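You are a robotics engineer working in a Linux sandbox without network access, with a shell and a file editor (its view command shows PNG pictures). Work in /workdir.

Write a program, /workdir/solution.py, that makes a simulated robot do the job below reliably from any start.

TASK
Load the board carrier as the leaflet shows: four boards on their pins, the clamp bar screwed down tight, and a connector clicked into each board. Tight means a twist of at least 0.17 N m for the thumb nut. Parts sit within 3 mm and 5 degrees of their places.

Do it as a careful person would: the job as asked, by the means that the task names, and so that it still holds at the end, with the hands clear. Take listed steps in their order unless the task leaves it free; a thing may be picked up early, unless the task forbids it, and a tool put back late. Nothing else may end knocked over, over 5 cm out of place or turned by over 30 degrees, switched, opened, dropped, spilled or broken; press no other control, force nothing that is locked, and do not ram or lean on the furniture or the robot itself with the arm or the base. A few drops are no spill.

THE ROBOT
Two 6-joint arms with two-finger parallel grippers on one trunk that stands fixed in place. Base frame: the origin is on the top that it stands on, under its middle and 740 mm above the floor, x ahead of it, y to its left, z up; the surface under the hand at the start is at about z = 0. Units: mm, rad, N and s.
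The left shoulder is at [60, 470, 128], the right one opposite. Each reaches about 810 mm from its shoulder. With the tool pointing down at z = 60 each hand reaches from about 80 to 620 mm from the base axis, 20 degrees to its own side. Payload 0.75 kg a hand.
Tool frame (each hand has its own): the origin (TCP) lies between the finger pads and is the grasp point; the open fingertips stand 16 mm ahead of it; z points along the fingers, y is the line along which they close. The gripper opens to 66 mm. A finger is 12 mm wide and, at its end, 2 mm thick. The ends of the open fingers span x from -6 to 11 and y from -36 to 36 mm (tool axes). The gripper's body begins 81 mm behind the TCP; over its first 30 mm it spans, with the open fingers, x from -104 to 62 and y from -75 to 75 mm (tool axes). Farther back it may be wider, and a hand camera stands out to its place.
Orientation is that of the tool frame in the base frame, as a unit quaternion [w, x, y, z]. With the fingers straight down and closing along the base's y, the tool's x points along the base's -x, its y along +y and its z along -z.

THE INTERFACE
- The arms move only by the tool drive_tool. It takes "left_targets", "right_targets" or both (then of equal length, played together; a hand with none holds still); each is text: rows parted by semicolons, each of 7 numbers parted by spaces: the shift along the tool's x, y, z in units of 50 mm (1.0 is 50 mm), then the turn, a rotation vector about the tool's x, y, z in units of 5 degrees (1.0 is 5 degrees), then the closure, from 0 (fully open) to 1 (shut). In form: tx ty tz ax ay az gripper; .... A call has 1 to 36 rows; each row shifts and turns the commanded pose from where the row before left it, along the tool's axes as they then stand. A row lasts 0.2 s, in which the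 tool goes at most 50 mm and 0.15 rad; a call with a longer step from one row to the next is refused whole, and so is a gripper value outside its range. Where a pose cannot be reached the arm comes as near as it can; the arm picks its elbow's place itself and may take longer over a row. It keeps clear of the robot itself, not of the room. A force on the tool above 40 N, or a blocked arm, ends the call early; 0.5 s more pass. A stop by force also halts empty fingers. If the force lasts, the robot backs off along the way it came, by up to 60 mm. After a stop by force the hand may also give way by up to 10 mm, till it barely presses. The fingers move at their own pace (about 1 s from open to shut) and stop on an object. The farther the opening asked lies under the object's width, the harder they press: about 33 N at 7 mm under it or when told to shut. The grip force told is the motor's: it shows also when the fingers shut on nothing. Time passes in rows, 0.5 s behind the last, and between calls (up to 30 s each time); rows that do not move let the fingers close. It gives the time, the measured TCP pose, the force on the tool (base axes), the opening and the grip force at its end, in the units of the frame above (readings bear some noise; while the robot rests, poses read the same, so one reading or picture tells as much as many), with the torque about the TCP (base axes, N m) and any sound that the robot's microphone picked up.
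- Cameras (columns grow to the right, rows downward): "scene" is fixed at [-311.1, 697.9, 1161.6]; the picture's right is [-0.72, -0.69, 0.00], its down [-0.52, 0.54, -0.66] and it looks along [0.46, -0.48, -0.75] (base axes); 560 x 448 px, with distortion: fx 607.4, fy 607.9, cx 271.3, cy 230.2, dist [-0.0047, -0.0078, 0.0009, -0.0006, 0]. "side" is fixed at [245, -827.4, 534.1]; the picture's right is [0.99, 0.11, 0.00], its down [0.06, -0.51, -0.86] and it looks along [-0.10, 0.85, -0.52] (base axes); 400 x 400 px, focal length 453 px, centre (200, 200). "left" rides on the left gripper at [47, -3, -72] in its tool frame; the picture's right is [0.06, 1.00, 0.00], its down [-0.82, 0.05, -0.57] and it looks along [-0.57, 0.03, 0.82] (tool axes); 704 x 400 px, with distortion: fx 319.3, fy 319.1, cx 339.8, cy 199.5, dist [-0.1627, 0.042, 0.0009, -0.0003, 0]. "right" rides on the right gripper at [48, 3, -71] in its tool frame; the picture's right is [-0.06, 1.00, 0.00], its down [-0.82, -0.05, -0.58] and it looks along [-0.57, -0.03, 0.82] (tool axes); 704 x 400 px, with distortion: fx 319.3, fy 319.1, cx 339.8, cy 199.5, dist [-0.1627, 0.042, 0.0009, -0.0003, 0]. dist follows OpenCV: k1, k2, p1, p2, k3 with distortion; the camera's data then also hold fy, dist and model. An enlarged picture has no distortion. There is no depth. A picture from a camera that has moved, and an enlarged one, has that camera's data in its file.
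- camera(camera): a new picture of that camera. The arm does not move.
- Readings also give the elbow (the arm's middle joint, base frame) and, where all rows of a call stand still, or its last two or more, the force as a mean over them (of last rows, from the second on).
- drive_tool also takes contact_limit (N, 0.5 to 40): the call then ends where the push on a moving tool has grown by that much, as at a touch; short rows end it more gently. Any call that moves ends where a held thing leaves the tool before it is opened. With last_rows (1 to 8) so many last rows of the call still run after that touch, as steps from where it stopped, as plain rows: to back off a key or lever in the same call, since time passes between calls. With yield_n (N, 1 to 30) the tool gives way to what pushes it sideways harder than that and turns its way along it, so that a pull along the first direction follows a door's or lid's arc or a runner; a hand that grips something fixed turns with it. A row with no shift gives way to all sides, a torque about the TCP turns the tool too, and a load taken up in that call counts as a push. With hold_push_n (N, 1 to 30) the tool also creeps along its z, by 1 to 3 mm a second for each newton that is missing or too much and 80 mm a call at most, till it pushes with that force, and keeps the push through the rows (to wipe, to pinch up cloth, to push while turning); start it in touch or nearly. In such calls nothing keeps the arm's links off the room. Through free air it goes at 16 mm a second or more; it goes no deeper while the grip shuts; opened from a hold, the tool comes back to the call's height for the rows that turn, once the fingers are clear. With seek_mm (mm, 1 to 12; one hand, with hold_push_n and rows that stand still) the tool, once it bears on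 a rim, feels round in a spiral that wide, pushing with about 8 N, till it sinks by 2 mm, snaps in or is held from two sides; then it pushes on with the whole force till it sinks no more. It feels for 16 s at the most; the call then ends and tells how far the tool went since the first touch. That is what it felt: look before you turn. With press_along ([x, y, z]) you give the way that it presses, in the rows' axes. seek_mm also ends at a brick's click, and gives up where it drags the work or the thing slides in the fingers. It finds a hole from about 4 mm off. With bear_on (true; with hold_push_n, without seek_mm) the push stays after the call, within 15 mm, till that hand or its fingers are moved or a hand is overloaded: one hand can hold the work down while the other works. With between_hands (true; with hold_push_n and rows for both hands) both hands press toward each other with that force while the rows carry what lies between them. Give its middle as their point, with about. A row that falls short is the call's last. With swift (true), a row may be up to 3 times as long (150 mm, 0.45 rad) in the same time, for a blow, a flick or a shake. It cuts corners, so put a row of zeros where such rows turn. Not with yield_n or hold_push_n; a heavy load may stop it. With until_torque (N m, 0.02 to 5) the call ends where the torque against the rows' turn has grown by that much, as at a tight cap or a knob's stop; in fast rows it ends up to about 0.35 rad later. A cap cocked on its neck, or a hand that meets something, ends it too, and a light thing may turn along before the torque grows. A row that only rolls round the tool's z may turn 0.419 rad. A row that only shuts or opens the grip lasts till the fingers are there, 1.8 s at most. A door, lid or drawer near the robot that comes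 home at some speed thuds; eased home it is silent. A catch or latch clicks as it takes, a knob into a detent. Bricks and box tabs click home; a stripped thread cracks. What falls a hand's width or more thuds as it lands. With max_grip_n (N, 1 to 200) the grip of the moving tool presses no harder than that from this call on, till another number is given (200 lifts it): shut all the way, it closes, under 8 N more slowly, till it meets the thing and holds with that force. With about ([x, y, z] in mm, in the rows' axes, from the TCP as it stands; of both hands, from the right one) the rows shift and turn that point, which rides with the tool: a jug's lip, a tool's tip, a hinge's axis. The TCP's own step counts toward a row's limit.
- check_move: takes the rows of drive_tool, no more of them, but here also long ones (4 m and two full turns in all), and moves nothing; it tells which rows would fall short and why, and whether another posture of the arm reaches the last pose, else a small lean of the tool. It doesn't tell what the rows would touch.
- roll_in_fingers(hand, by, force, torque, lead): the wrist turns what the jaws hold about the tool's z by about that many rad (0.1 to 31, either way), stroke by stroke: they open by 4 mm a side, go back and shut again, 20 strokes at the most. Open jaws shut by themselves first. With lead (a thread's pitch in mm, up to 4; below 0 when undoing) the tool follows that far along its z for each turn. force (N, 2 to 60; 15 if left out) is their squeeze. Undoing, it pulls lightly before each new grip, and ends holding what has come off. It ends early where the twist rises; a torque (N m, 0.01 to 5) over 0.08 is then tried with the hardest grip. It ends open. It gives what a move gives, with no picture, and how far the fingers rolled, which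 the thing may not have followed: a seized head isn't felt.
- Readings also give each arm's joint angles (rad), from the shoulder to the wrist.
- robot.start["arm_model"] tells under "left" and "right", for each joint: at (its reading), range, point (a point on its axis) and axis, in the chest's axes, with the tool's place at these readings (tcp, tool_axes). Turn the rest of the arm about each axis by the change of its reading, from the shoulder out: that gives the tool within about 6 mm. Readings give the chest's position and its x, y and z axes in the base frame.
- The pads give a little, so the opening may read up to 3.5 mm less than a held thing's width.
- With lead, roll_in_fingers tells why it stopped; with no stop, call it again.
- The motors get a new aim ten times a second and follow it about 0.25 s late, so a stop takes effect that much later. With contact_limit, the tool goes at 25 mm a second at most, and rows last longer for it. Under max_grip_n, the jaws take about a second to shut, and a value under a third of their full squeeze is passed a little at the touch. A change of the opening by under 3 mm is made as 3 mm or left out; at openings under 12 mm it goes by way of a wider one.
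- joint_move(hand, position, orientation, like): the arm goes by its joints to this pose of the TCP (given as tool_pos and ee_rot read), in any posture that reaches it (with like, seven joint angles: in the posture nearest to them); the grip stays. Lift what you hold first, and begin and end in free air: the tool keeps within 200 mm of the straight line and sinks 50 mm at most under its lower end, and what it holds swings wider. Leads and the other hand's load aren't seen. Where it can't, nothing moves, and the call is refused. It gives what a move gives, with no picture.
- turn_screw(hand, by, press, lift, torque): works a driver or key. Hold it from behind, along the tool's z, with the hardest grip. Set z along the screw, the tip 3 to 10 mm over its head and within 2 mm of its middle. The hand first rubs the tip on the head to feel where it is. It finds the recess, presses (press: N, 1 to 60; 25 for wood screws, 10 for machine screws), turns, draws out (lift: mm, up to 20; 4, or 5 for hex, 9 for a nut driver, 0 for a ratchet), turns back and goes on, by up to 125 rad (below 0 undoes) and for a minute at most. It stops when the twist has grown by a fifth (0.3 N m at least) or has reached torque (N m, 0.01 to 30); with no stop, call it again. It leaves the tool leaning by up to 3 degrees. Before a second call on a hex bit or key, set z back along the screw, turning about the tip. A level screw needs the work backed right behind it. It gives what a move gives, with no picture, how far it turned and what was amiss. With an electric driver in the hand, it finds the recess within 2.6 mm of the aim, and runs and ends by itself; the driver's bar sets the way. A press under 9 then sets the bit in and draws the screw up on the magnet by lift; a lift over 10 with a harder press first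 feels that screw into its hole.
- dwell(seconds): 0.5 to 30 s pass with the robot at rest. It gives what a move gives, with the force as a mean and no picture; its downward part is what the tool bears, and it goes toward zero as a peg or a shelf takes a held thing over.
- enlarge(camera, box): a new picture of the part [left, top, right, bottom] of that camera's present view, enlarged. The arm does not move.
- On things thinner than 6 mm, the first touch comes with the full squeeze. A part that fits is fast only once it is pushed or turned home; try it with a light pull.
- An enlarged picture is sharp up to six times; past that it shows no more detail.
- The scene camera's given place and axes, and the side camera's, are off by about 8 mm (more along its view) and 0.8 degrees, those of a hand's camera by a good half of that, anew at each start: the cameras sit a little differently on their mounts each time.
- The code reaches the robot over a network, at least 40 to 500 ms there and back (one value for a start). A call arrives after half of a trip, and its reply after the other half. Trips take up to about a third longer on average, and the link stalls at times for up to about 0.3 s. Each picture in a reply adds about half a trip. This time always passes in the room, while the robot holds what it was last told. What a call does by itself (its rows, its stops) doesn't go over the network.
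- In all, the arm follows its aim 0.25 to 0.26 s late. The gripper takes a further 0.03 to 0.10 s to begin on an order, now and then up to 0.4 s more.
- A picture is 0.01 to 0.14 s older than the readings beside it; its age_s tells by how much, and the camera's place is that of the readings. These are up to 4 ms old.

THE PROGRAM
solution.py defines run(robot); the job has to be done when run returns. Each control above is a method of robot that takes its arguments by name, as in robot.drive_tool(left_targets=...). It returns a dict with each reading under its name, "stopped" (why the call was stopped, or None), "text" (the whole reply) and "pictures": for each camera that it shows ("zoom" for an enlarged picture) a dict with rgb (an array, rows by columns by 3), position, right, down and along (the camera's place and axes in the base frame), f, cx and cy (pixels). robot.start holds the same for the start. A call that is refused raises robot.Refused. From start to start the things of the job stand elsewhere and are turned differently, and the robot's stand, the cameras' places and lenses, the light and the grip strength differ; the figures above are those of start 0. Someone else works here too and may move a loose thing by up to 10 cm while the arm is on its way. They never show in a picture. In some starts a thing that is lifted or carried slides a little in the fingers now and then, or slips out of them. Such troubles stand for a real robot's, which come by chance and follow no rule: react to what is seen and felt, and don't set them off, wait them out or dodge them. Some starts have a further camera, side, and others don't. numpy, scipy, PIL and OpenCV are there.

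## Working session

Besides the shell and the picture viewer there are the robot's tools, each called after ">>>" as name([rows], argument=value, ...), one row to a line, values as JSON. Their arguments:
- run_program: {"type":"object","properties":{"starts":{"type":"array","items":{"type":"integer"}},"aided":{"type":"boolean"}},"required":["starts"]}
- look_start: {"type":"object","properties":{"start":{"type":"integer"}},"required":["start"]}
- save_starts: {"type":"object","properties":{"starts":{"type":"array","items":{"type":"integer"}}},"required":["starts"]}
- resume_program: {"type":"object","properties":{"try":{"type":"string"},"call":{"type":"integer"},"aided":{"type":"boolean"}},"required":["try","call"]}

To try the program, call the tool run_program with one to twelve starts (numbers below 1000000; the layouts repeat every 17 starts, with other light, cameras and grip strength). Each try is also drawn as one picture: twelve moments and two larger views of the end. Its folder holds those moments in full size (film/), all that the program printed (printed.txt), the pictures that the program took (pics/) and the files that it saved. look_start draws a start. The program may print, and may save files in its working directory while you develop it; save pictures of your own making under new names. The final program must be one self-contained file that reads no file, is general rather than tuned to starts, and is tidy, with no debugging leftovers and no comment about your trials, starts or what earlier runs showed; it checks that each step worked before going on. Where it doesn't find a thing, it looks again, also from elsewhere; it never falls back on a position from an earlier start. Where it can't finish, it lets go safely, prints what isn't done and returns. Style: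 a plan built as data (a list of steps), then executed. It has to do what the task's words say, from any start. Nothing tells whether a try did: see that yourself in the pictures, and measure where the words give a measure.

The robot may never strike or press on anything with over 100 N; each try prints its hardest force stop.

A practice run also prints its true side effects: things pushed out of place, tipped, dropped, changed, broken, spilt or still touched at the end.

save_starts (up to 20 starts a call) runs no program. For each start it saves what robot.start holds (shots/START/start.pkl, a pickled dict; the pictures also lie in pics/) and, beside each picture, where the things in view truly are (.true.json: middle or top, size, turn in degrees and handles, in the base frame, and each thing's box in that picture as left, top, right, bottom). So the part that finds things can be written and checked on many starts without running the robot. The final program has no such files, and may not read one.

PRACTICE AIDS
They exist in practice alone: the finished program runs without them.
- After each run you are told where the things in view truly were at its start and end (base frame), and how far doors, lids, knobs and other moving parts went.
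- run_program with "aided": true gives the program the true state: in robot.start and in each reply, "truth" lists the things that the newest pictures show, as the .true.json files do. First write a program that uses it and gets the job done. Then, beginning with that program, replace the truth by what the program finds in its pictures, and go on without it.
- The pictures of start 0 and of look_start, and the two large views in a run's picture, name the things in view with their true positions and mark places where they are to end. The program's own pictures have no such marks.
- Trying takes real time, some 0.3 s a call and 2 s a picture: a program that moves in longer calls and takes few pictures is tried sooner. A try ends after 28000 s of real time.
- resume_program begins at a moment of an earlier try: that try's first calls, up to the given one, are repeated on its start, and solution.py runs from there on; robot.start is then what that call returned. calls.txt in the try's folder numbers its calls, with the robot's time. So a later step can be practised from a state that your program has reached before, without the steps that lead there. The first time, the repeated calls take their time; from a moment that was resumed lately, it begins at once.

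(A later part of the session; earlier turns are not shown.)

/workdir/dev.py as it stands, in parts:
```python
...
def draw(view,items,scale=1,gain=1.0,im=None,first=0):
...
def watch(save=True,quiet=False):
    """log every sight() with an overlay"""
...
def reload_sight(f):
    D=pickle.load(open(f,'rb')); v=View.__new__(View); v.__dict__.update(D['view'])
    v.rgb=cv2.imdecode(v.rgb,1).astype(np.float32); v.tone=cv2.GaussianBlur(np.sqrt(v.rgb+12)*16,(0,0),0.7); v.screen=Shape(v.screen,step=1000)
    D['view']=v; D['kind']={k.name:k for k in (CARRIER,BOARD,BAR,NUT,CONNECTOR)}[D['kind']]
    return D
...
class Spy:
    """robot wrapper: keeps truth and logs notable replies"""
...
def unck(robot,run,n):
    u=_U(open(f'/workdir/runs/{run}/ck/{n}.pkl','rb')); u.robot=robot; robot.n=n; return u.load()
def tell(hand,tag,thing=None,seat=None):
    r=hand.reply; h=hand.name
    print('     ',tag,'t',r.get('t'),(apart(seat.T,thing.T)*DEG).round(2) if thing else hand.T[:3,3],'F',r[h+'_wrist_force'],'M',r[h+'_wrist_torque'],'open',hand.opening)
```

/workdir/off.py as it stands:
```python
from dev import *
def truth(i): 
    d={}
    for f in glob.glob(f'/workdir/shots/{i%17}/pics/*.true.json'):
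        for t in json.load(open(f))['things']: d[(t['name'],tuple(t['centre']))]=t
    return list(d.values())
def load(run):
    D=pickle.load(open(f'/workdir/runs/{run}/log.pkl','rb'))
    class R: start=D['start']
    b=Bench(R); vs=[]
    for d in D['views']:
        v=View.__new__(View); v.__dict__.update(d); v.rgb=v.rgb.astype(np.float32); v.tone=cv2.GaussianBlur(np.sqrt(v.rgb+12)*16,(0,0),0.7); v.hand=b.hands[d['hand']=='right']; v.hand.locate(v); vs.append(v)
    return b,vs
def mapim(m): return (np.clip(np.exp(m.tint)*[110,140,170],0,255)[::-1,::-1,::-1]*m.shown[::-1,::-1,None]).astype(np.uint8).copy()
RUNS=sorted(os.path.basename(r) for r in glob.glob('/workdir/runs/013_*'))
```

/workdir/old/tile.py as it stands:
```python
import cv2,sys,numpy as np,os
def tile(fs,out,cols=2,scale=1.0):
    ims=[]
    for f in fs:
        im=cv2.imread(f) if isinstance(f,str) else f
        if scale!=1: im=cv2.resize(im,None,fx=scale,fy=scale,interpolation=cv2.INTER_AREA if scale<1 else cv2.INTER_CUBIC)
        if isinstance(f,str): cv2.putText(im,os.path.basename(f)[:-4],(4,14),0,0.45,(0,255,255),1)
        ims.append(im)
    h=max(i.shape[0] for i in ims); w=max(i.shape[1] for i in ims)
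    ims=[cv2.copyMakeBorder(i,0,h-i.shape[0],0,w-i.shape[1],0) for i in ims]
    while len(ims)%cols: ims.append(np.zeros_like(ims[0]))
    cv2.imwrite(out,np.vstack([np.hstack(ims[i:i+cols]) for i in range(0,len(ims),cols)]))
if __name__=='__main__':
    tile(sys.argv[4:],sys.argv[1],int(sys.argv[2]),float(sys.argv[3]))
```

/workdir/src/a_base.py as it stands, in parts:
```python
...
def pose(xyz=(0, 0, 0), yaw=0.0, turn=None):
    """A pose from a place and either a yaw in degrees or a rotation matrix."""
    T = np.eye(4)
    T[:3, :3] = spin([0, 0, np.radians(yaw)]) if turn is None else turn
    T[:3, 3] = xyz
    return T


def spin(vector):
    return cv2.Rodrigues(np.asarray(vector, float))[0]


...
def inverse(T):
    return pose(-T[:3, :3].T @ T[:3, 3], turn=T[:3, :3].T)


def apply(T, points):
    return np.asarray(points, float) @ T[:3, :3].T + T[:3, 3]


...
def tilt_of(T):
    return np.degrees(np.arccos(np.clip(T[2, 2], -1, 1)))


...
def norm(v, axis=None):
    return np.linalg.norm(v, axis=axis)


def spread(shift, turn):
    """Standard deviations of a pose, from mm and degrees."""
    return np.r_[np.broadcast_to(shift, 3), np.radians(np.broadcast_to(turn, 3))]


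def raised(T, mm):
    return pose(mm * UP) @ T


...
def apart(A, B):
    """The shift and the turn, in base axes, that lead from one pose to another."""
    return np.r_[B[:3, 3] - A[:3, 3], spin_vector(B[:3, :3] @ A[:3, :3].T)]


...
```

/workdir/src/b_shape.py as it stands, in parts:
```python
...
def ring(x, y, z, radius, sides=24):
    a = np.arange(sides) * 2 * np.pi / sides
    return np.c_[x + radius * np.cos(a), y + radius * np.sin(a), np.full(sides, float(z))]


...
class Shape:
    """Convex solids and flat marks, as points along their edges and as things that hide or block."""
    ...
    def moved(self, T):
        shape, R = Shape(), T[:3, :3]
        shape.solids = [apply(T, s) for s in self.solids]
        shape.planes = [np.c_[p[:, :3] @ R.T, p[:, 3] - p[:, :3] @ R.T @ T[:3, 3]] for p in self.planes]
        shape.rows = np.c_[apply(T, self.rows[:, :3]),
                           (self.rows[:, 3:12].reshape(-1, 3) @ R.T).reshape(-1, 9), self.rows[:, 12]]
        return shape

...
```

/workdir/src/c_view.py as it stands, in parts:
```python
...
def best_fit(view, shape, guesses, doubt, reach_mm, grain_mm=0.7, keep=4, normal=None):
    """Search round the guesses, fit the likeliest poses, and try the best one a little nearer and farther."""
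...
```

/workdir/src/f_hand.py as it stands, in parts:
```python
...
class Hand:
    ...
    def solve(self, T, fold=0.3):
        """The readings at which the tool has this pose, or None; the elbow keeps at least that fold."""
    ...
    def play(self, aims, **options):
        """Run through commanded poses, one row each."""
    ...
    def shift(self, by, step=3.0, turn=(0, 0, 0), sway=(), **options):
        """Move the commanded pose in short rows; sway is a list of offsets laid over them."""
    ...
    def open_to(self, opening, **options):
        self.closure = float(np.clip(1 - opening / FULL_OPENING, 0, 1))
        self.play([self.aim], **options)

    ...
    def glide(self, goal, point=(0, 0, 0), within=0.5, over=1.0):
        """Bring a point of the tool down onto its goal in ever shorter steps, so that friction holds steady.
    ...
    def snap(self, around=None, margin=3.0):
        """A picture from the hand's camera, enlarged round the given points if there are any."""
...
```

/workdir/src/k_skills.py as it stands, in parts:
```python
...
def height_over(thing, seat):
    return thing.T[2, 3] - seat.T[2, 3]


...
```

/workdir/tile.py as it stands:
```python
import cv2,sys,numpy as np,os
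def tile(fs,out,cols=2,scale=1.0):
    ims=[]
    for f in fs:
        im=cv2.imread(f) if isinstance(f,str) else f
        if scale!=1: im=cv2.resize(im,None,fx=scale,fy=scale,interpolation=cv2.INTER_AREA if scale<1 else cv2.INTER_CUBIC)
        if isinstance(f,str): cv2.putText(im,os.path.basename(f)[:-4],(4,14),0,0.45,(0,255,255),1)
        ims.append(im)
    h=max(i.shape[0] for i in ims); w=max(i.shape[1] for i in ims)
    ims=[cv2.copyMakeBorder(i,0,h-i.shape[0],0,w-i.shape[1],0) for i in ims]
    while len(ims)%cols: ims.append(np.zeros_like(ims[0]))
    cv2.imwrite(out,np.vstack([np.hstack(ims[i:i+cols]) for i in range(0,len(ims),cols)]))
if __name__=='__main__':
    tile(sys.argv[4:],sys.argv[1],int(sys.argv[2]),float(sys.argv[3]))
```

```bash
cd /workdir; cut -c1-300 runs/020_start22/log.txt
```

```text
      lined t 1073.5 [-0.55  0.21 13.56 -1.05  0.5  -0.13] F [0.5, -1.7, 1.8] M [0.09, 0.0, -0.04] open 23.1
      down t 1074.5 [-0.81  0.85 12.49 -1.05  0.5  -0.13] F [0.3, -1.8, 0.6] M [0.12, 0.0, -0.03] open 23.1
      lag [ 0.4 -1.   1.4 -0.7 -0.1  0.2]
      down t 1075.6 [-0.61  0.41 10.99 -1.05  0.58 -0.1 ] F [-0.5, 0.7, 1.7] M [0.16, -0.03, -0.07] open 23.1
      lag [ 0.5 -1.   1.4 -0.7 -0.2  0.1]
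      down t 1076.6 [-0.39 -0.41 10.09 -1.15  0.54 -0.09] F [-1.1, 0.7, 1.6] M [0.14, -0.03, -0.03] open 23.1
      lag [ 0.6 -0.4  0.8 -0.6 -0.1  0.1]
      down t 1077.7 [-0.31 -0.32  8.71 -1.2   0.57 -0.25] F [-0.6, 1.2, 2.4] M [0.14, 0.02, -0.05] open 23.1
      lag [ 0.4 -0.5  0.6 -0.6 -0.1  0.3]
      down t 1078.7 [-0.1  -0.07  7.72 -1.13  0.6  -0.17] F [-0.5, 0.8, 1.6] M [0.2, 0.01, -0.02] open 23.1
      lag [ 0.1 -0.7  0.1 -0.6 -0.2  0.2]
      down t 1079.8 [-0.06 -0.12  6.89 -1.17  0.59 -0.16] F [0.1, 0.3, 2.6] M [0.18, 0.03, -0.02] open 23.1
      lag [ 0.1 -0.6 -0.5 -0.6 -0.1  0.2]
      down t 1080.8 [-0.56 -0.52  6.13 -1.19  0.64 -0.27] F [0.0, 2.6, 8.7] M [0.24, -0.03, -0.08] open 23.1
      lag [ 0.6 -0.2 -1.3 -0.6 -0.2  0.3]
  0 see_held l nut f=0.71 L=116 at [128.8 158.5  59.4] yaw -102.4 tilt 1.0 d [ 0.3  1.1  0.8  0.8 -0.1 -0. ] 0.1s
  1 see_resti l carri f=0.65 L=760 at [180.4  35.6   0.2] yaw 107.9 tilt 0.2 d [-0.   0.1  0.2 -0.1  0.2 -0. ] 0.2s
{'name': 'thumb nut', 'centre': [130.0, 155.0, 65.0], 'size': [24.0, 24.0, 14.0], 'yaw': 174.0, 'tilt': 0, 'foot_top_z': [58.0, 72.0]}
      up t 1082.1 [-0.05  0.34  6.66 -0.54  0.6  -0.25] F [-0.4, 1.6, 7.6] M [0.05, -0.14, -0.04] open 23.1
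      lag [ 0.4 -0.1  0.3 -0.5 -0.2  0.3]
      up t 1083.0 [-0.1   0.53  6.73 -0.47  0.62 -0.26] F [-0.9, 1.1, 2.5] M [-0.03, -0.18, -0.03] open 23.1
      lag [ 0.5 -0.2  1.7 -0.6 -0.2  0.3]
      up t 1083.8 [-0.1   0.53  6.73 -0.47  0.62 -0.26] F [-0.7, -0.1, -0.5] M [-0.15, -0.18, -0.01] open 23.1
      lag [ 0.5 -0.2  3.2 -0.6 -0.2  0.3]
   [562] roll_in_fingers {'hand': 'left', 'by': 3, 'lead': 1, 'torque': 0.25} stopped=None {'t': 1105.8, 'fingers rolled': 3.002, 'strokes': 3}
      rolled t 1105.8 [  2.02   0.37   7.06  -1.4   -5.04 -50.71] F [-0.4, 0.8, 0.1] M [0.02, 0.05, 0.02] open 57.1
[ 1.32 -0.07  2.16  0.11  0.91 -1.4 ]
{'name': 'thumb nut', 'centre': [130.0, 155.0, 64.0], 'size': [24.0, 24.0, 14.0], 'yaw': 15.0, 'tilt': 0, 'foot_top_z': [57.0, 71.0]}
  2 see_resti l nut f=0.64 L=129 at [129.6 158.4  59.1] yaw -102.1 tilt 0.1 d [ 0.9  0.8  3.3 -0.1 -0.   0. ] 0.1s
[ 0.86  0.83  6.32 -0.   -0.24  0.01]
   [564] roll_in_fingers {'hand': 'left', 'by': 6, 'lead': 1, 'torque': 0.25} stopped=None {'t': 1181.1, 'fingers rolled': 6.004, 'strokes': 4}
      rolled t 1181.1 [ -3.39  -5.41   7.51  -0.67  -1.45 -14.87] F [1.1, -3.4, 0.3] M [0.09, 0.04, 0.0] open 65.9
[ 1.34 -0.06  2.15  0.11  0.9  -0.75]
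{'name': 'thumb nut', 'centre': [130.0, 155.0, 63.0], 'size': [24.0, 24.0, 14.0], 'yaw': -9.0, 'tilt': 0, 'foot_top_z': [56.0, 70.0]}
  3 see_resti l nut f=0.79 L=129 at [129.  158.9  58.3] yaw -102.3 tilt 0.2 d [ 0.3  1.3  2.5 -0.1  0.2 -0.1] 0.1s
[ 0.27  1.35  5.55 -0.07 -0.06 -0.12]
   [566] roll_in_fingers {'hand': 'left', 'by': 12, 'lead': 1, 'torque': 0.25} stopped=None {'t': 1257.0, 'fingers rolled': 4.363, 'strokes': 5}
      rolled t 1257.0 [  -2.55   -6.34    0.3    -2.73  -15.51 -147.6 ] F [-0.3, 1.6, 0.6] M [-0.09, 0.01, -0.03] open 65.5
[ 1.35 -0.04  2.16  0.09  0.88 -3.06]
{'name': 'thumb nut', 'centre': [130.0, 155.0, 63.0], 'size': [24.0, 24.0, 14.0], 'yaw': 62.0, 'tilt': 0, 'foot_top_z': [56.0, 70.0]}
  4 see_resti l nut f=0.74 L=130 at [129.8 157.3  57.3] yaw -102.1 tilt 0.0 d [ 1.1 -0.3  1.5  0.  -0.   0.1] 0.1s
[ 1.05 -0.26  4.55  0.08 -0.27  0.06]
   [568] roll_in_fingers {'hand': 'left', 'by': 12, 'lead': 1, 'torque': 0.25} stopped=the grip shut on nothing {'t': 1349.3, 'fingers rolled': 5.934, 'strokes': 4}
      rolled t 1349.3 [ -2.05  -1.19  -3.82  -0.07  -5.97 -55.12] F [1.0, 0.4, 0.0] M [0.22, 0.05, -0.1] open 24.6
[ 1.35 -0.04  2.17  0.08  0.88 -1.43]
{'name': 'thumb nut', 'centre': [130.0, 155.0, 62.0], 'size': [24.0, 24.0, 14.0], 'yaw': 106.0, 'tilt': 0, 'foot_top_z': [55.0, 69.0]}
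  5 see_resti l nut f=0.74 L=128 at [129.7 158.2  56.1] yaw -102.4 tilt 0.1 d [ 1.   0.7  0.4 -0.1  0.  -0.3] 0.1s
[ 0.96  0.66  3.36 -0.02 -0.2  -0.27]
242.83348155021667
```

```bash
cd /workdir; cat > solution.py <<'E'
import sys; sys.path.insert(0,'/workdir')
from dev import *
import dev
def roll(hand,angle,step,shift=(0,0,0),**o):
    n=int(np.ceil(abs(angle)/step))
    hand.play([pose(np.array(shift)*(k+1)/n)@hand.aim@pose(turn=spin([0,0,angle*(k+1)/n])) for k in range(n)],**o)
def run(robot):
    sys.stdout=open('log.txt','w',buffering=1); t=time.time(); robot=Spy(robot)
    b,th,st,m,target=unck(robot,'019_start22',547); watch(); hand=m.hand
    goal=lambda h: raised(target.T,NUT.entry+h)@inverse(th.local)
    hand.glide(goal(2),th.local[:3,3],0.6,2.5); tell(hand,'lined',th,target)
    for k in range(12):
        hand.shift(np.r_[apart(th.T,target.T)[:2]*0.5*(k<3),-1.5],1.3)
        if hand.push>6 and height_over(th,target)<9: break
    tell(hand,'down',th,target)
    for k in range(8):
        if hand.push<3: break
        hand.shift(1.5*UP)
    axis=target.T[:3,3].copy(); z=target.T[2,3]+6.3+21
    tip=lambda: apply(hand.T,(0,0,11.5))
    def show(tag):
        r=hand.reply; print(tag,r['t'],'off',(tip()-[*axis[:2],z-11.5]).round(1),'tilt',round(180-tilt_of(hand.T),1),'j6',hand.angles[5].round(3),'cmd',hand.linkage.solve(hand.aim)[5].round(3),'F',r['left_wrist_force'],'M',r['left_wrist_torque'],hand.opening,r['stopped'],r.get('sound'))
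    def nut():
        hand.snap(np.array([axis+[20,20,20],axis-[20,20,0]]),4); print('    ',[(t['name'][:5],t['yaw'],t['foot_top_z']) for t in robot.truth if 'nut' in t['name'] and t['centre'][2]>30 or 'clamp' in t['name']])
    roll(hand,2.6-hand.angles[5],0.3,(0,0,-0.4)); z-=0.4; show('first'); nut()
    for s in range(11):
        hand.open_to(36); roll(hand,-5.2,0.41,([*axis[:2],z-11.5]-tip())*0.7); show('back')
        e=[*axis[:2],z-11.5]-tip()
        if norm(e[:2])>1.5 or abs(e[2])>1.5: hand.shift(e); show('  fix')
        hand.open_to(0)
        if s<5:
            roll(hand,5.2,0.41,(0,0,-0.83),until_torque=0.12); show('fwd'); z-=0.83
        else:
            for k in range(10):
                roll(hand,0.52,0.13,(0,0,-0.083)); show('   slow'); z-=0.083
                if abs(hand.reply['left_wrist_torque'][2])>1.2 : break
        nut()
        if abs(hand.reply['left_wrist_torque'][2])>0.5 or hand.reply['stopped']: break
    print(time.time()-t)
E
```

```text
(no output)
```

>>> resume_program(try="019_start22", call=547, aided=true)

```text
start 22: the program crashed; ended at 1208 s after 88 calls; force stops 0; side effects: none; picture: runs/021_start22/film.png
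truly, at the start (base frame, mm): board carrier middle [180.0, 32.0, 31.0], turned 107.0 degrees; sensor board middle [328.0, 344.0, 17.0], turned -94.0 degrees; sensor board middle [321.0, 270.0, 17.0], turned -99.0 degrees; sensor board middle [412.0, 336.0, 17.0], turned -97.0 degrees; sensor board middle [405.0, 262.0, 17.0], turned -93.0 degrees; clamp bar middle [435.0, 60.0, 17.0], turned -89.0 degrees; sensor connector middle [215.0, -240.0, 19.0], turned -57.0 degrees; sensor connector middle [368.0, -171.0, 19.0], turned 73.0 degrees; sensor connector middle [331.0, 90.0, 19.0], turned -177.0 degrees; sensor connector middle [323.0, -196.0, 19.0], turned 116.0 degrees; thumb nut middle [303.0, -297.0, 7.0], turned -32.0 degrees; thumb nut middle [473.0, -343.0, 7.0], turned 115.0 degrees; bar rest middle [435.0, 60.0, 6.0], turned -89.0 degrees; board rest middle [367.0, 303.0, 6.0], turned -96.0 degrees; carrier leaflet middle [595.0, 25.0, 133.0], turned -96.0 degrees; red scrap tray middle [315.0, 510.0, 15.0], turned -90.0 degrees
truly, at the end (base frame, mm): board carrier middle [179.0, 33.0, 31.0], turned 107.0 degrees; sensor board middle [170.0, 61.0, 37.0], turned 107.0 degrees; sensor board middle [206.0, -53.0, 37.0], turned 107.0 degrees; sensor board middle [152.0, 118.0, 37.0], turned 107.0 degrees; sensor board middle [188.0, 4.0, 37.0], turned 107.0 degrees; clamp bar middle [167.0, 29.0, 50.0], turned 107.0 degrees; sensor connector middle [215.0, -240.0, 19.0], turned -57.0 degrees; sensor connector middle [368.0, -171.0, 19.0], turned 73.0 degrees; sensor connector middle [331.0, 90.0, 19.0], turned -177.0 degrees; sensor connector middle [323.0, -196.0, 19.0], turned 116.0 degrees; thumb nut middle [128.0, 155.0, 58.0], turned -128.0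 degrees; thumb nut middle [473.0, -343.0, 7.0], turned 115.0 degrees; board rest middle [367.0, 303.0, 6.0], turned -96.0 degrees; bar rest middle [435.0, 60.0, 6.0], turned -89.0 degrees; red scrap tray middle [315.0, 510.0, 15.0], turned -90.0 degrees
Traceback (most recent call last):
  File "solution.py", line 35, in run
    roll(hand,0.52,0.13,(0,0,-0.083)); show('   slow'); z-=0.083
    ~~~~^^^^^^^^^^^^^^^^^^^^^^^^^^^^^
  File "solution.py", line 6, in roll
    hand.play([pose(np.array(shift)*(k+1)/n)@hand.aim@pose(turn=spin([0,0,angle*(k+1)/n])) for k in range(n)],**o)
    ~~~~~~~~~^^^^^^^^^^^^^^^^^^^^^^^^^^^^^^^^^^^^^^^^^^^^^^^^^^^^^^^^^^^^^^^^^^^^^^^^^^^^^^^^^^^^^^^^^^^^^^^^^^^^^
  File "/workdir/src/f_hand.py", line 65, in play
    raise Setback(f"the {self.name} hand was stopped: {self.reply['stopped']}")
dev.Setback: the left hand was stopped: stopped in row 4 (left hand): the held thing left the tool; the commanded pose is now the measured one
```

```bash
cd /workdir; cut -c1-200 runs/021_start22/log.txt
```

```text
      lined t 1087.4 [ 0.14 -0.24 12.74 -0.88  0.63 -0.13] F [0.1, -1.7, 1.1] M [0.14, 0.03, -0.05] open 23.1
      down t 1094.8 [-0.61 -0.58  6.45 -1.35  0.6  -0.28] F [-0.9, 1.4, 10.9] M [0.23, 0.04, -0.07] open 23.1
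first 1099.2 off [ 0.7 -1.1 -2. ] tilt 6.8 j6 -3.06 cmd -3.06 F [1.8, -7.0, -3.9] M [-0.13, -0.16, 0.07] 22.1 None None
     [('clamp', 106.0, [43.0, 52.0]), ('thumb', 41.0, [57.0, 71.0])]
back 1103.8 off [-1.6  1.9 -2.6] tilt 6.2 j6 2.135 cmd 2.141 F [0.3, 1.2, -0.7] M [-0.12, -0.05, 0.0] 35.9 None None
  fix 1104.9 off [-1.5  0.9 -0. ] tilt 6.0 j6 2.136 cmd 2.139 F [-1.0, 2.6, -1.6] M [-0.15, -0.06, -0.01] 35.9 None None
   [575] drive_tool {'until_torque': 0.12} stopped=None {'t': 1109.7}
fwd 1109.7 off [ 0.3  0.1 -0.2] tilt 5.9 j6 -3.042 cmd -3.061 F [-0.2, 2.6, 4.0] M [0.19, 0.09, 0.05] 21.8 None None
     [('clamp', 106.0, [43.0, 52.0]), ('thumb', 88.0, [57.0, 71.0])]
back 1114.2 off [-0.5 -1.2  0.6] tilt 6.3 j6 2.133 cmd 2.138 F [0.2, -0.1, 2.5] M [0.13, 0.07, 0.02] 35.7 None None
   [580] drive_tool {'until_torque': 0.12} stopped=None {'t': 1119.1}
fwd 1119.1 off [ 0.5 -0.9 -0.5] tilt 6.1 j6 -3.054 cmd -3.062 F [0.4, 3.2, 0.3] M [-0.08, -0.07, -0.02] 21.8 None None
     [('clamp', 106.0, [43.0, 52.0]), ('thumb', 132.0, [56.0, 70.0])]
back 1123.6 off [ 0.1 -0.7  0.4] tilt 6.3 j6 2.121 cmd 2.136 F [-0.5, -0.7, 0.3] M [-0.06, -0.09, -0.02] 35.7 None None
   [585] drive_tool {'until_torque': 0.12} stopped=None {'t': 1128.3}
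fwd 1128.3 off [ 0.4 -0.2 -0.4] tilt 6.0 j6 -3.056 cmd -3.064 F [-0.8, -0.1, 1.9] M [0.16, 0.07, -0.02] 21.8 None None
     [('clamp', 106.0, [43.0, 52.0]), ('thumb', 178.0, [55.0, 69.0])]
back 1132.9 off [-0.3 -0.9  0.4] tilt 6.4 j6 2.126 cmd 2.136 F [-0.1, -0.9, 0.4] M [0.09, 0.06, 0.04] 35.7 None None
   [590] drive_tool {'until_torque': 0.12} stopped=None {'t': 1139.3}
fwd 1139.3 off [ 0.3 -0.9 -0.8] tilt 6.4 j6 -3.054 cmd -3.064 F [1.6, -2.3, 2.3] M [0.12, 0.04, 0.06] 21.8 None None
     [('clamp', 106.0, [43.0, 52.0]), ('thumb', -138.0, [54.0, 68.0])]
back 1143.8 off [-0.6 -0.3 -0.3] tilt 6.5 j6 2.126 cmd 2.136 F [-0.8, 1.0, 0.7] M [-0.11, -0.07, -0.04] 35.7 None None
   [595] drive_tool {'until_torque': 0.12} stopped=None {'t': 1149.3}
fwd 1149.3 off [ 0.4 -1.2 -1.2] tilt 6.5 j6 -3.054 cmd -3.065 F [0.7, -2.1, -0.5] M [-0.15, -0.11, 0.02] 21.8 None None
     [('clamp', 106.0, [43.0, 52.0]), ('thumb', -93.0, [53.0, 67.0])]
back 1153.8 off [-0.4 -0.7 -0.6] tilt 6.4 j6 2.128 cmd 2.136 F [-0.3, 0.3, -0.4] M [-0.16, -0.13, -0.01] 35.7 None None
   slow 1156.3 off [-0.7  0.  -0.8] tilt 6.4 j6 1.632 cmd 1.616 F [-0.4, -0.7, 2.0] M [0.32, 0.12, 0.04] 23.5 None None
   slow 1157.8 off [-1.7  0.2 -0.8] tilt 6.5 j6 1.108 cmd 1.096 F [-1.2, 2.2, 6.0] M [0.12, 0.02, 0.06] 22.7 None None
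   slow 1159.5 off [-1.4  1.3 -0.7] tilt 6.3 j6 0.588 cmd 0.576 F [0.1, 1.3, 3.9] M [0.12, -0.03, 0.0] 22.3 None None
   slow 1161.2 off [-0.9  1.6 -0.8] tilt 6.3 j6 0.063 cmd 0.056 F [-0.4, 2.8, 4.2] M [0.13, -0.14, 0.05] 21.8 None None
   slow 1162.6 off [ 0.1  1.8 -1. ] tilt 6.2 j6 -0.457 cmd -0.464 F [-0.3, 3.1, 0.1] M [0.07, 0.05, -0.02] 21.6 None None
   slow 1164.1 off [ 1.   1.4 -0.8] tilt 6.2 j6 -0.974 cmd -0.985 F [1.5, -0.4, 0.4] M [0.33, 0.23, -0.02] 21.8 None None
   slow 1165.5 off [ 1.2  0.9 -0.7] tilt 6.3 j6 -1.503 cmd -1.505 F [0.8, -1.2, -0.2] M [0.4, 0.09, -0.01] 22.1 None None
   slow 1167.0 off [ 1.7  0.3 -0.5] tilt 6.2 j6 -2.011 cmd -2.025 F [2.6, -3.9, 0.9] M [0.2, 0.0, 0.02] 22.1 None None
   slow 1168.4 off [ 1.2 -0.5 -0.4] tilt 6.3 j6 -2.538 cmd -2.545 F [0.6, -4.3, 0.2] M [0.1, -0.12, 0.01] 22.1 None None
   slow 1169.9 off [ 0.7 -1.1  0. ] tilt 6.4 j6 -3.058 cmd -3.065 F [1.6, -1.7, -0.2] M [-0.17, -0.14, 0.03] 21.8 None None
     [('clamp', 106.0, [43.0, 52.0]), ('thumb', -48.0, [52.0, 66.0])]
back 1174.5 off [-0.8 -0.8 -0.4] tilt 6.4 j6 2.129 cmd 2.134 F [-0.1, -1.7, 0.9] M [0.01, 0.0, -0.03] 35.7 None None
   slow 1177.1 off [-1.9 -0.7 -0.6] tilt 6.6 j6 1.621 cmd 1.614 F [-1.5, -2.1, 2.4] M [0.21, 0.01, 0.01] 22.5 None None
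   slow 1178.5 off [-2.4  0.5 -0.9] tilt 6.3 j6 1.107 cmd 1.094 F [-1.3, 0.5, 3.7] M [0.05, 0.06, 0.06] 22.5 None None
   slow 1180.0 off [-1.7  1.5 -0.7] tilt 6.3 j6 0.585 cmd 0.574 F [-0.4, 3.0, 3.1] M [-0.02, -0.05, 0.07] 22.3 None None
   slow 1181.5 off [-0.7  2.  -0.8] tilt 6.1 j6 0.065 cmd 0.054 F [-1.1, 4.0, 0.8] M [0.01, 0.0, 0.04] 21.8 None None
   slow 1182.9 off [ 0.2  2.1 -0.9] tilt 6.2 j6 -0.457 cmd -0.466 F [-0.1, 1.5, 1.0] M [0.09, 0.17, 0.04] 21.6 None None
   slow 1184.4 off [ 1.2  1.7 -1. ] tilt 6.1 j6 -0.97 cmd -0.986 F [1.5, -0.2, 0.5] M [0.31, 0.29, 0.01] 21.8 None None
   slow 1185.9 off [ 1.6  1.  -0.7] tilt 6.2 j6 -1.489 cmd -1.507 F [1.2, -2.2, 1.0] M [0.3, 0.1, 0.04] 22.1 None None
   slow 1187.3 off [ 2.   0.3 -0.6] tilt 6.3 j6 -2.025 cmd -2.027 F [1.3, -5.9, -2.2] M [0.31, -0.08, 0.04] 22.1 None None
   slow 1188.8 off [ 1.4 -0.9 -0.1] tilt 6.4 j6 -2.534 cmd -2.547 F [2.3, -6.1, -0.4] M [0.2, -0.05, 0.0] 22.1 None None
   slow 1190.3 off [ 0.4 -1.2  0.1] tilt 6.4 j6 -3.047 cmd -3.067 F [1.1, -1.7, -1.2] M [-0.12, 0.01, 0.02] 21.8 None None
     [('clamp', 107.0, [41.0, 57.0]), ('thumb', -2.0, [51.0, 65.0])]
back 1194.9 off [-1.3  0.4 -0.1] tilt 6.2 j6 2.119 cmd 2.132 F [-0.8, 1.7, -0.3] M [-0.06, -0.09, -0.05] 35.7 None None
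   slow 1197.5 off [-0.6  0.2 -0.1] tilt 6.4 j6 1.623 cmd 1.612 F [0.4, -2.3, -0.6] M [0.16, 0.03, 0.04] 23.3 None None
   slow 1198.9 off [-0.4  0.5 -0. ] tilt 6.4 j6 1.1 cmd 1.092 F [0.3, -0.1, 2.4] M [0.19, -0.07, 0.02] 23.5 None None
   slow 1200.4 off [-0.4  0.7  0.2] tilt 6.4 j6 0.588 cmd 0.572 F [0.2, 0.5, 0.8] M [-0.07, -0.02, 0.08] 23.3 None None
   slow 1201.9 off [-0.2  0.6  0.3] tilt 6.5 j6 0.086 cmd 0.052 F [0.3, -1.6, 2.6] M [0.26, -0.06, 0.23] 23.5 None None
   slow 1203.3 off [0.  0.5 0.4] tilt 6.4 j6 -0.428 cmd -0.468 F [0.3, -2.9, 0.6] M [-0.03, -0.04, 0.27] 21.6 None None
   slow 1204.8 off [ 1.   2.3 -0.1] tilt 6.0 j6 -0.951 cmd -0.989 F [0.7, 2.0, 2.3] M [0.02, -0.05, 0.26] 23.1 None None
   slow 1206.2 off [ 8.4  2.9 -0.2] tilt 5.9 j6 -1.503 cmd -1.509 F [6.6, -2.6, -0.2] M [0.31, 0.03, -0.01] 18.7 None None
   [635] drive_tool {} stopped=stopped in row 4 (left hand): the held thing left the tool; the commanded pose is now the measured one {'t': 1208.2, 'stopped in row 4 (left hand)': 'the held thing left
```

```bash
cd /workdir
cat > /tmp/a.py <<'E'
import sys; sys.path.insert(0,'/workdir')
from off import *
ims=[]
for n in (2,3,4,5):
    D=reload_sight(f'runs/020_start22/o/{n:03d}.pkl'); v=D['view']
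    scr=v.screen
    C=pose((180.4,35.6,0),107.9)
    v.screen=Shape([s for s in scr.solids[:4]],step=1000)+NUT.bulk.moved(D['T'])+BAR.bulk.moved(C@pose((0,12,42.5)))
    for x in PADS: v.screen+=BOARD.bulk.moved(C@pose((x,0,PAD_TOP)))
    fc=best_fit(v,CARRIER.shape,[raised(C,z) for z in(0,-2,2)],spread((4,4,2.5),(.4,.4,3)),4,.4,4,UP)
    v.screen=Shape([s for s in scr.solids[:4]],step=1000)
    S=fc.T@pose((132,12,0)); ray=S[:3,3]+[0,0,70]-v.eye; ray/=norm(ray); print(n,fc.found,fc.T[:3,3],'ray',ray)
    for r,rh,zb in ((12,3.27,4),(12.15,3.27,4),(12.3,3.27,4),(11.85,3.27,4)):
        sh=Shape([rod(0,0,(zb,r),(14,r),sides=48)],[ring(0,0,14,rh)],1.0)
        f=best_fit(v,sh,[D['T']],spread((3,3,3),(.3,.3,3)),3,.3)
        print('   ',r,round(f.found,2),(f.T[:3,3]-S[:3,3]).round(2))
    im=draw(v,[(CARRIER.shape,fc.T),(NUT.shape,D['T'])],1,1.3); ims.append(im); cv2.imwrite(f'/tmp/n{n}.png',im)
E
python /tmp/a.py; python tile.py v/a.png 2 1.0 /tmp/n2.png /tmp/n3.png /tmp/n4.png /tmp/n5.png
```

```text
2 0.8151691938750577 [180.8   35.6    1.69] ray [-0.44 -0.35 -0.82]
    12 0.64 [ 0.83  0.9  58.42]
    12.15 0.64 [ 0.4   0.56 57.59]
    12.3 0.66 [ 0.01  0.22 56.82]
    11.85 0.65 [ 1.25  1.26 59.22]
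3 0.5597320352806853 [180.13  35.51   1.24] ray [-0.17 -0.5  -0.85]
    12 0.78 [ 0.65  1.41 58.09]
    12.15 0.77 [ 0.47  0.87 57.16]
    12.3 0.77 [ 0.29  0.35 56.27]
    11.85 0.79 [ 0.83  1.94 59.01]
4 0.5978513449794184 [180.94  35.69   0.41] ray [-0.2   0.41 -0.89]
    12 0.74 [ 0.61 -0.4  57.06]
    12.15 0.74 [ 0.41  0.03 56.13]
    12.3 0.74 [ 0.22  0.45 55.21]
    11.85 0.74 [ 0.81 -0.81 57.97]
5 0.6598410343808212 [180.79  35.49   1.31] ray [-0.46 -0.33 -0.83]
    12 0.73 [ 0.67  0.71 55.32]
    12.15 0.75 [ 0.26  0.41 54.53]
    12.3 0.75 [-0.16  0.11 53.73]
    11.85 0.74 [ 1.08  1.01 56.11]
```

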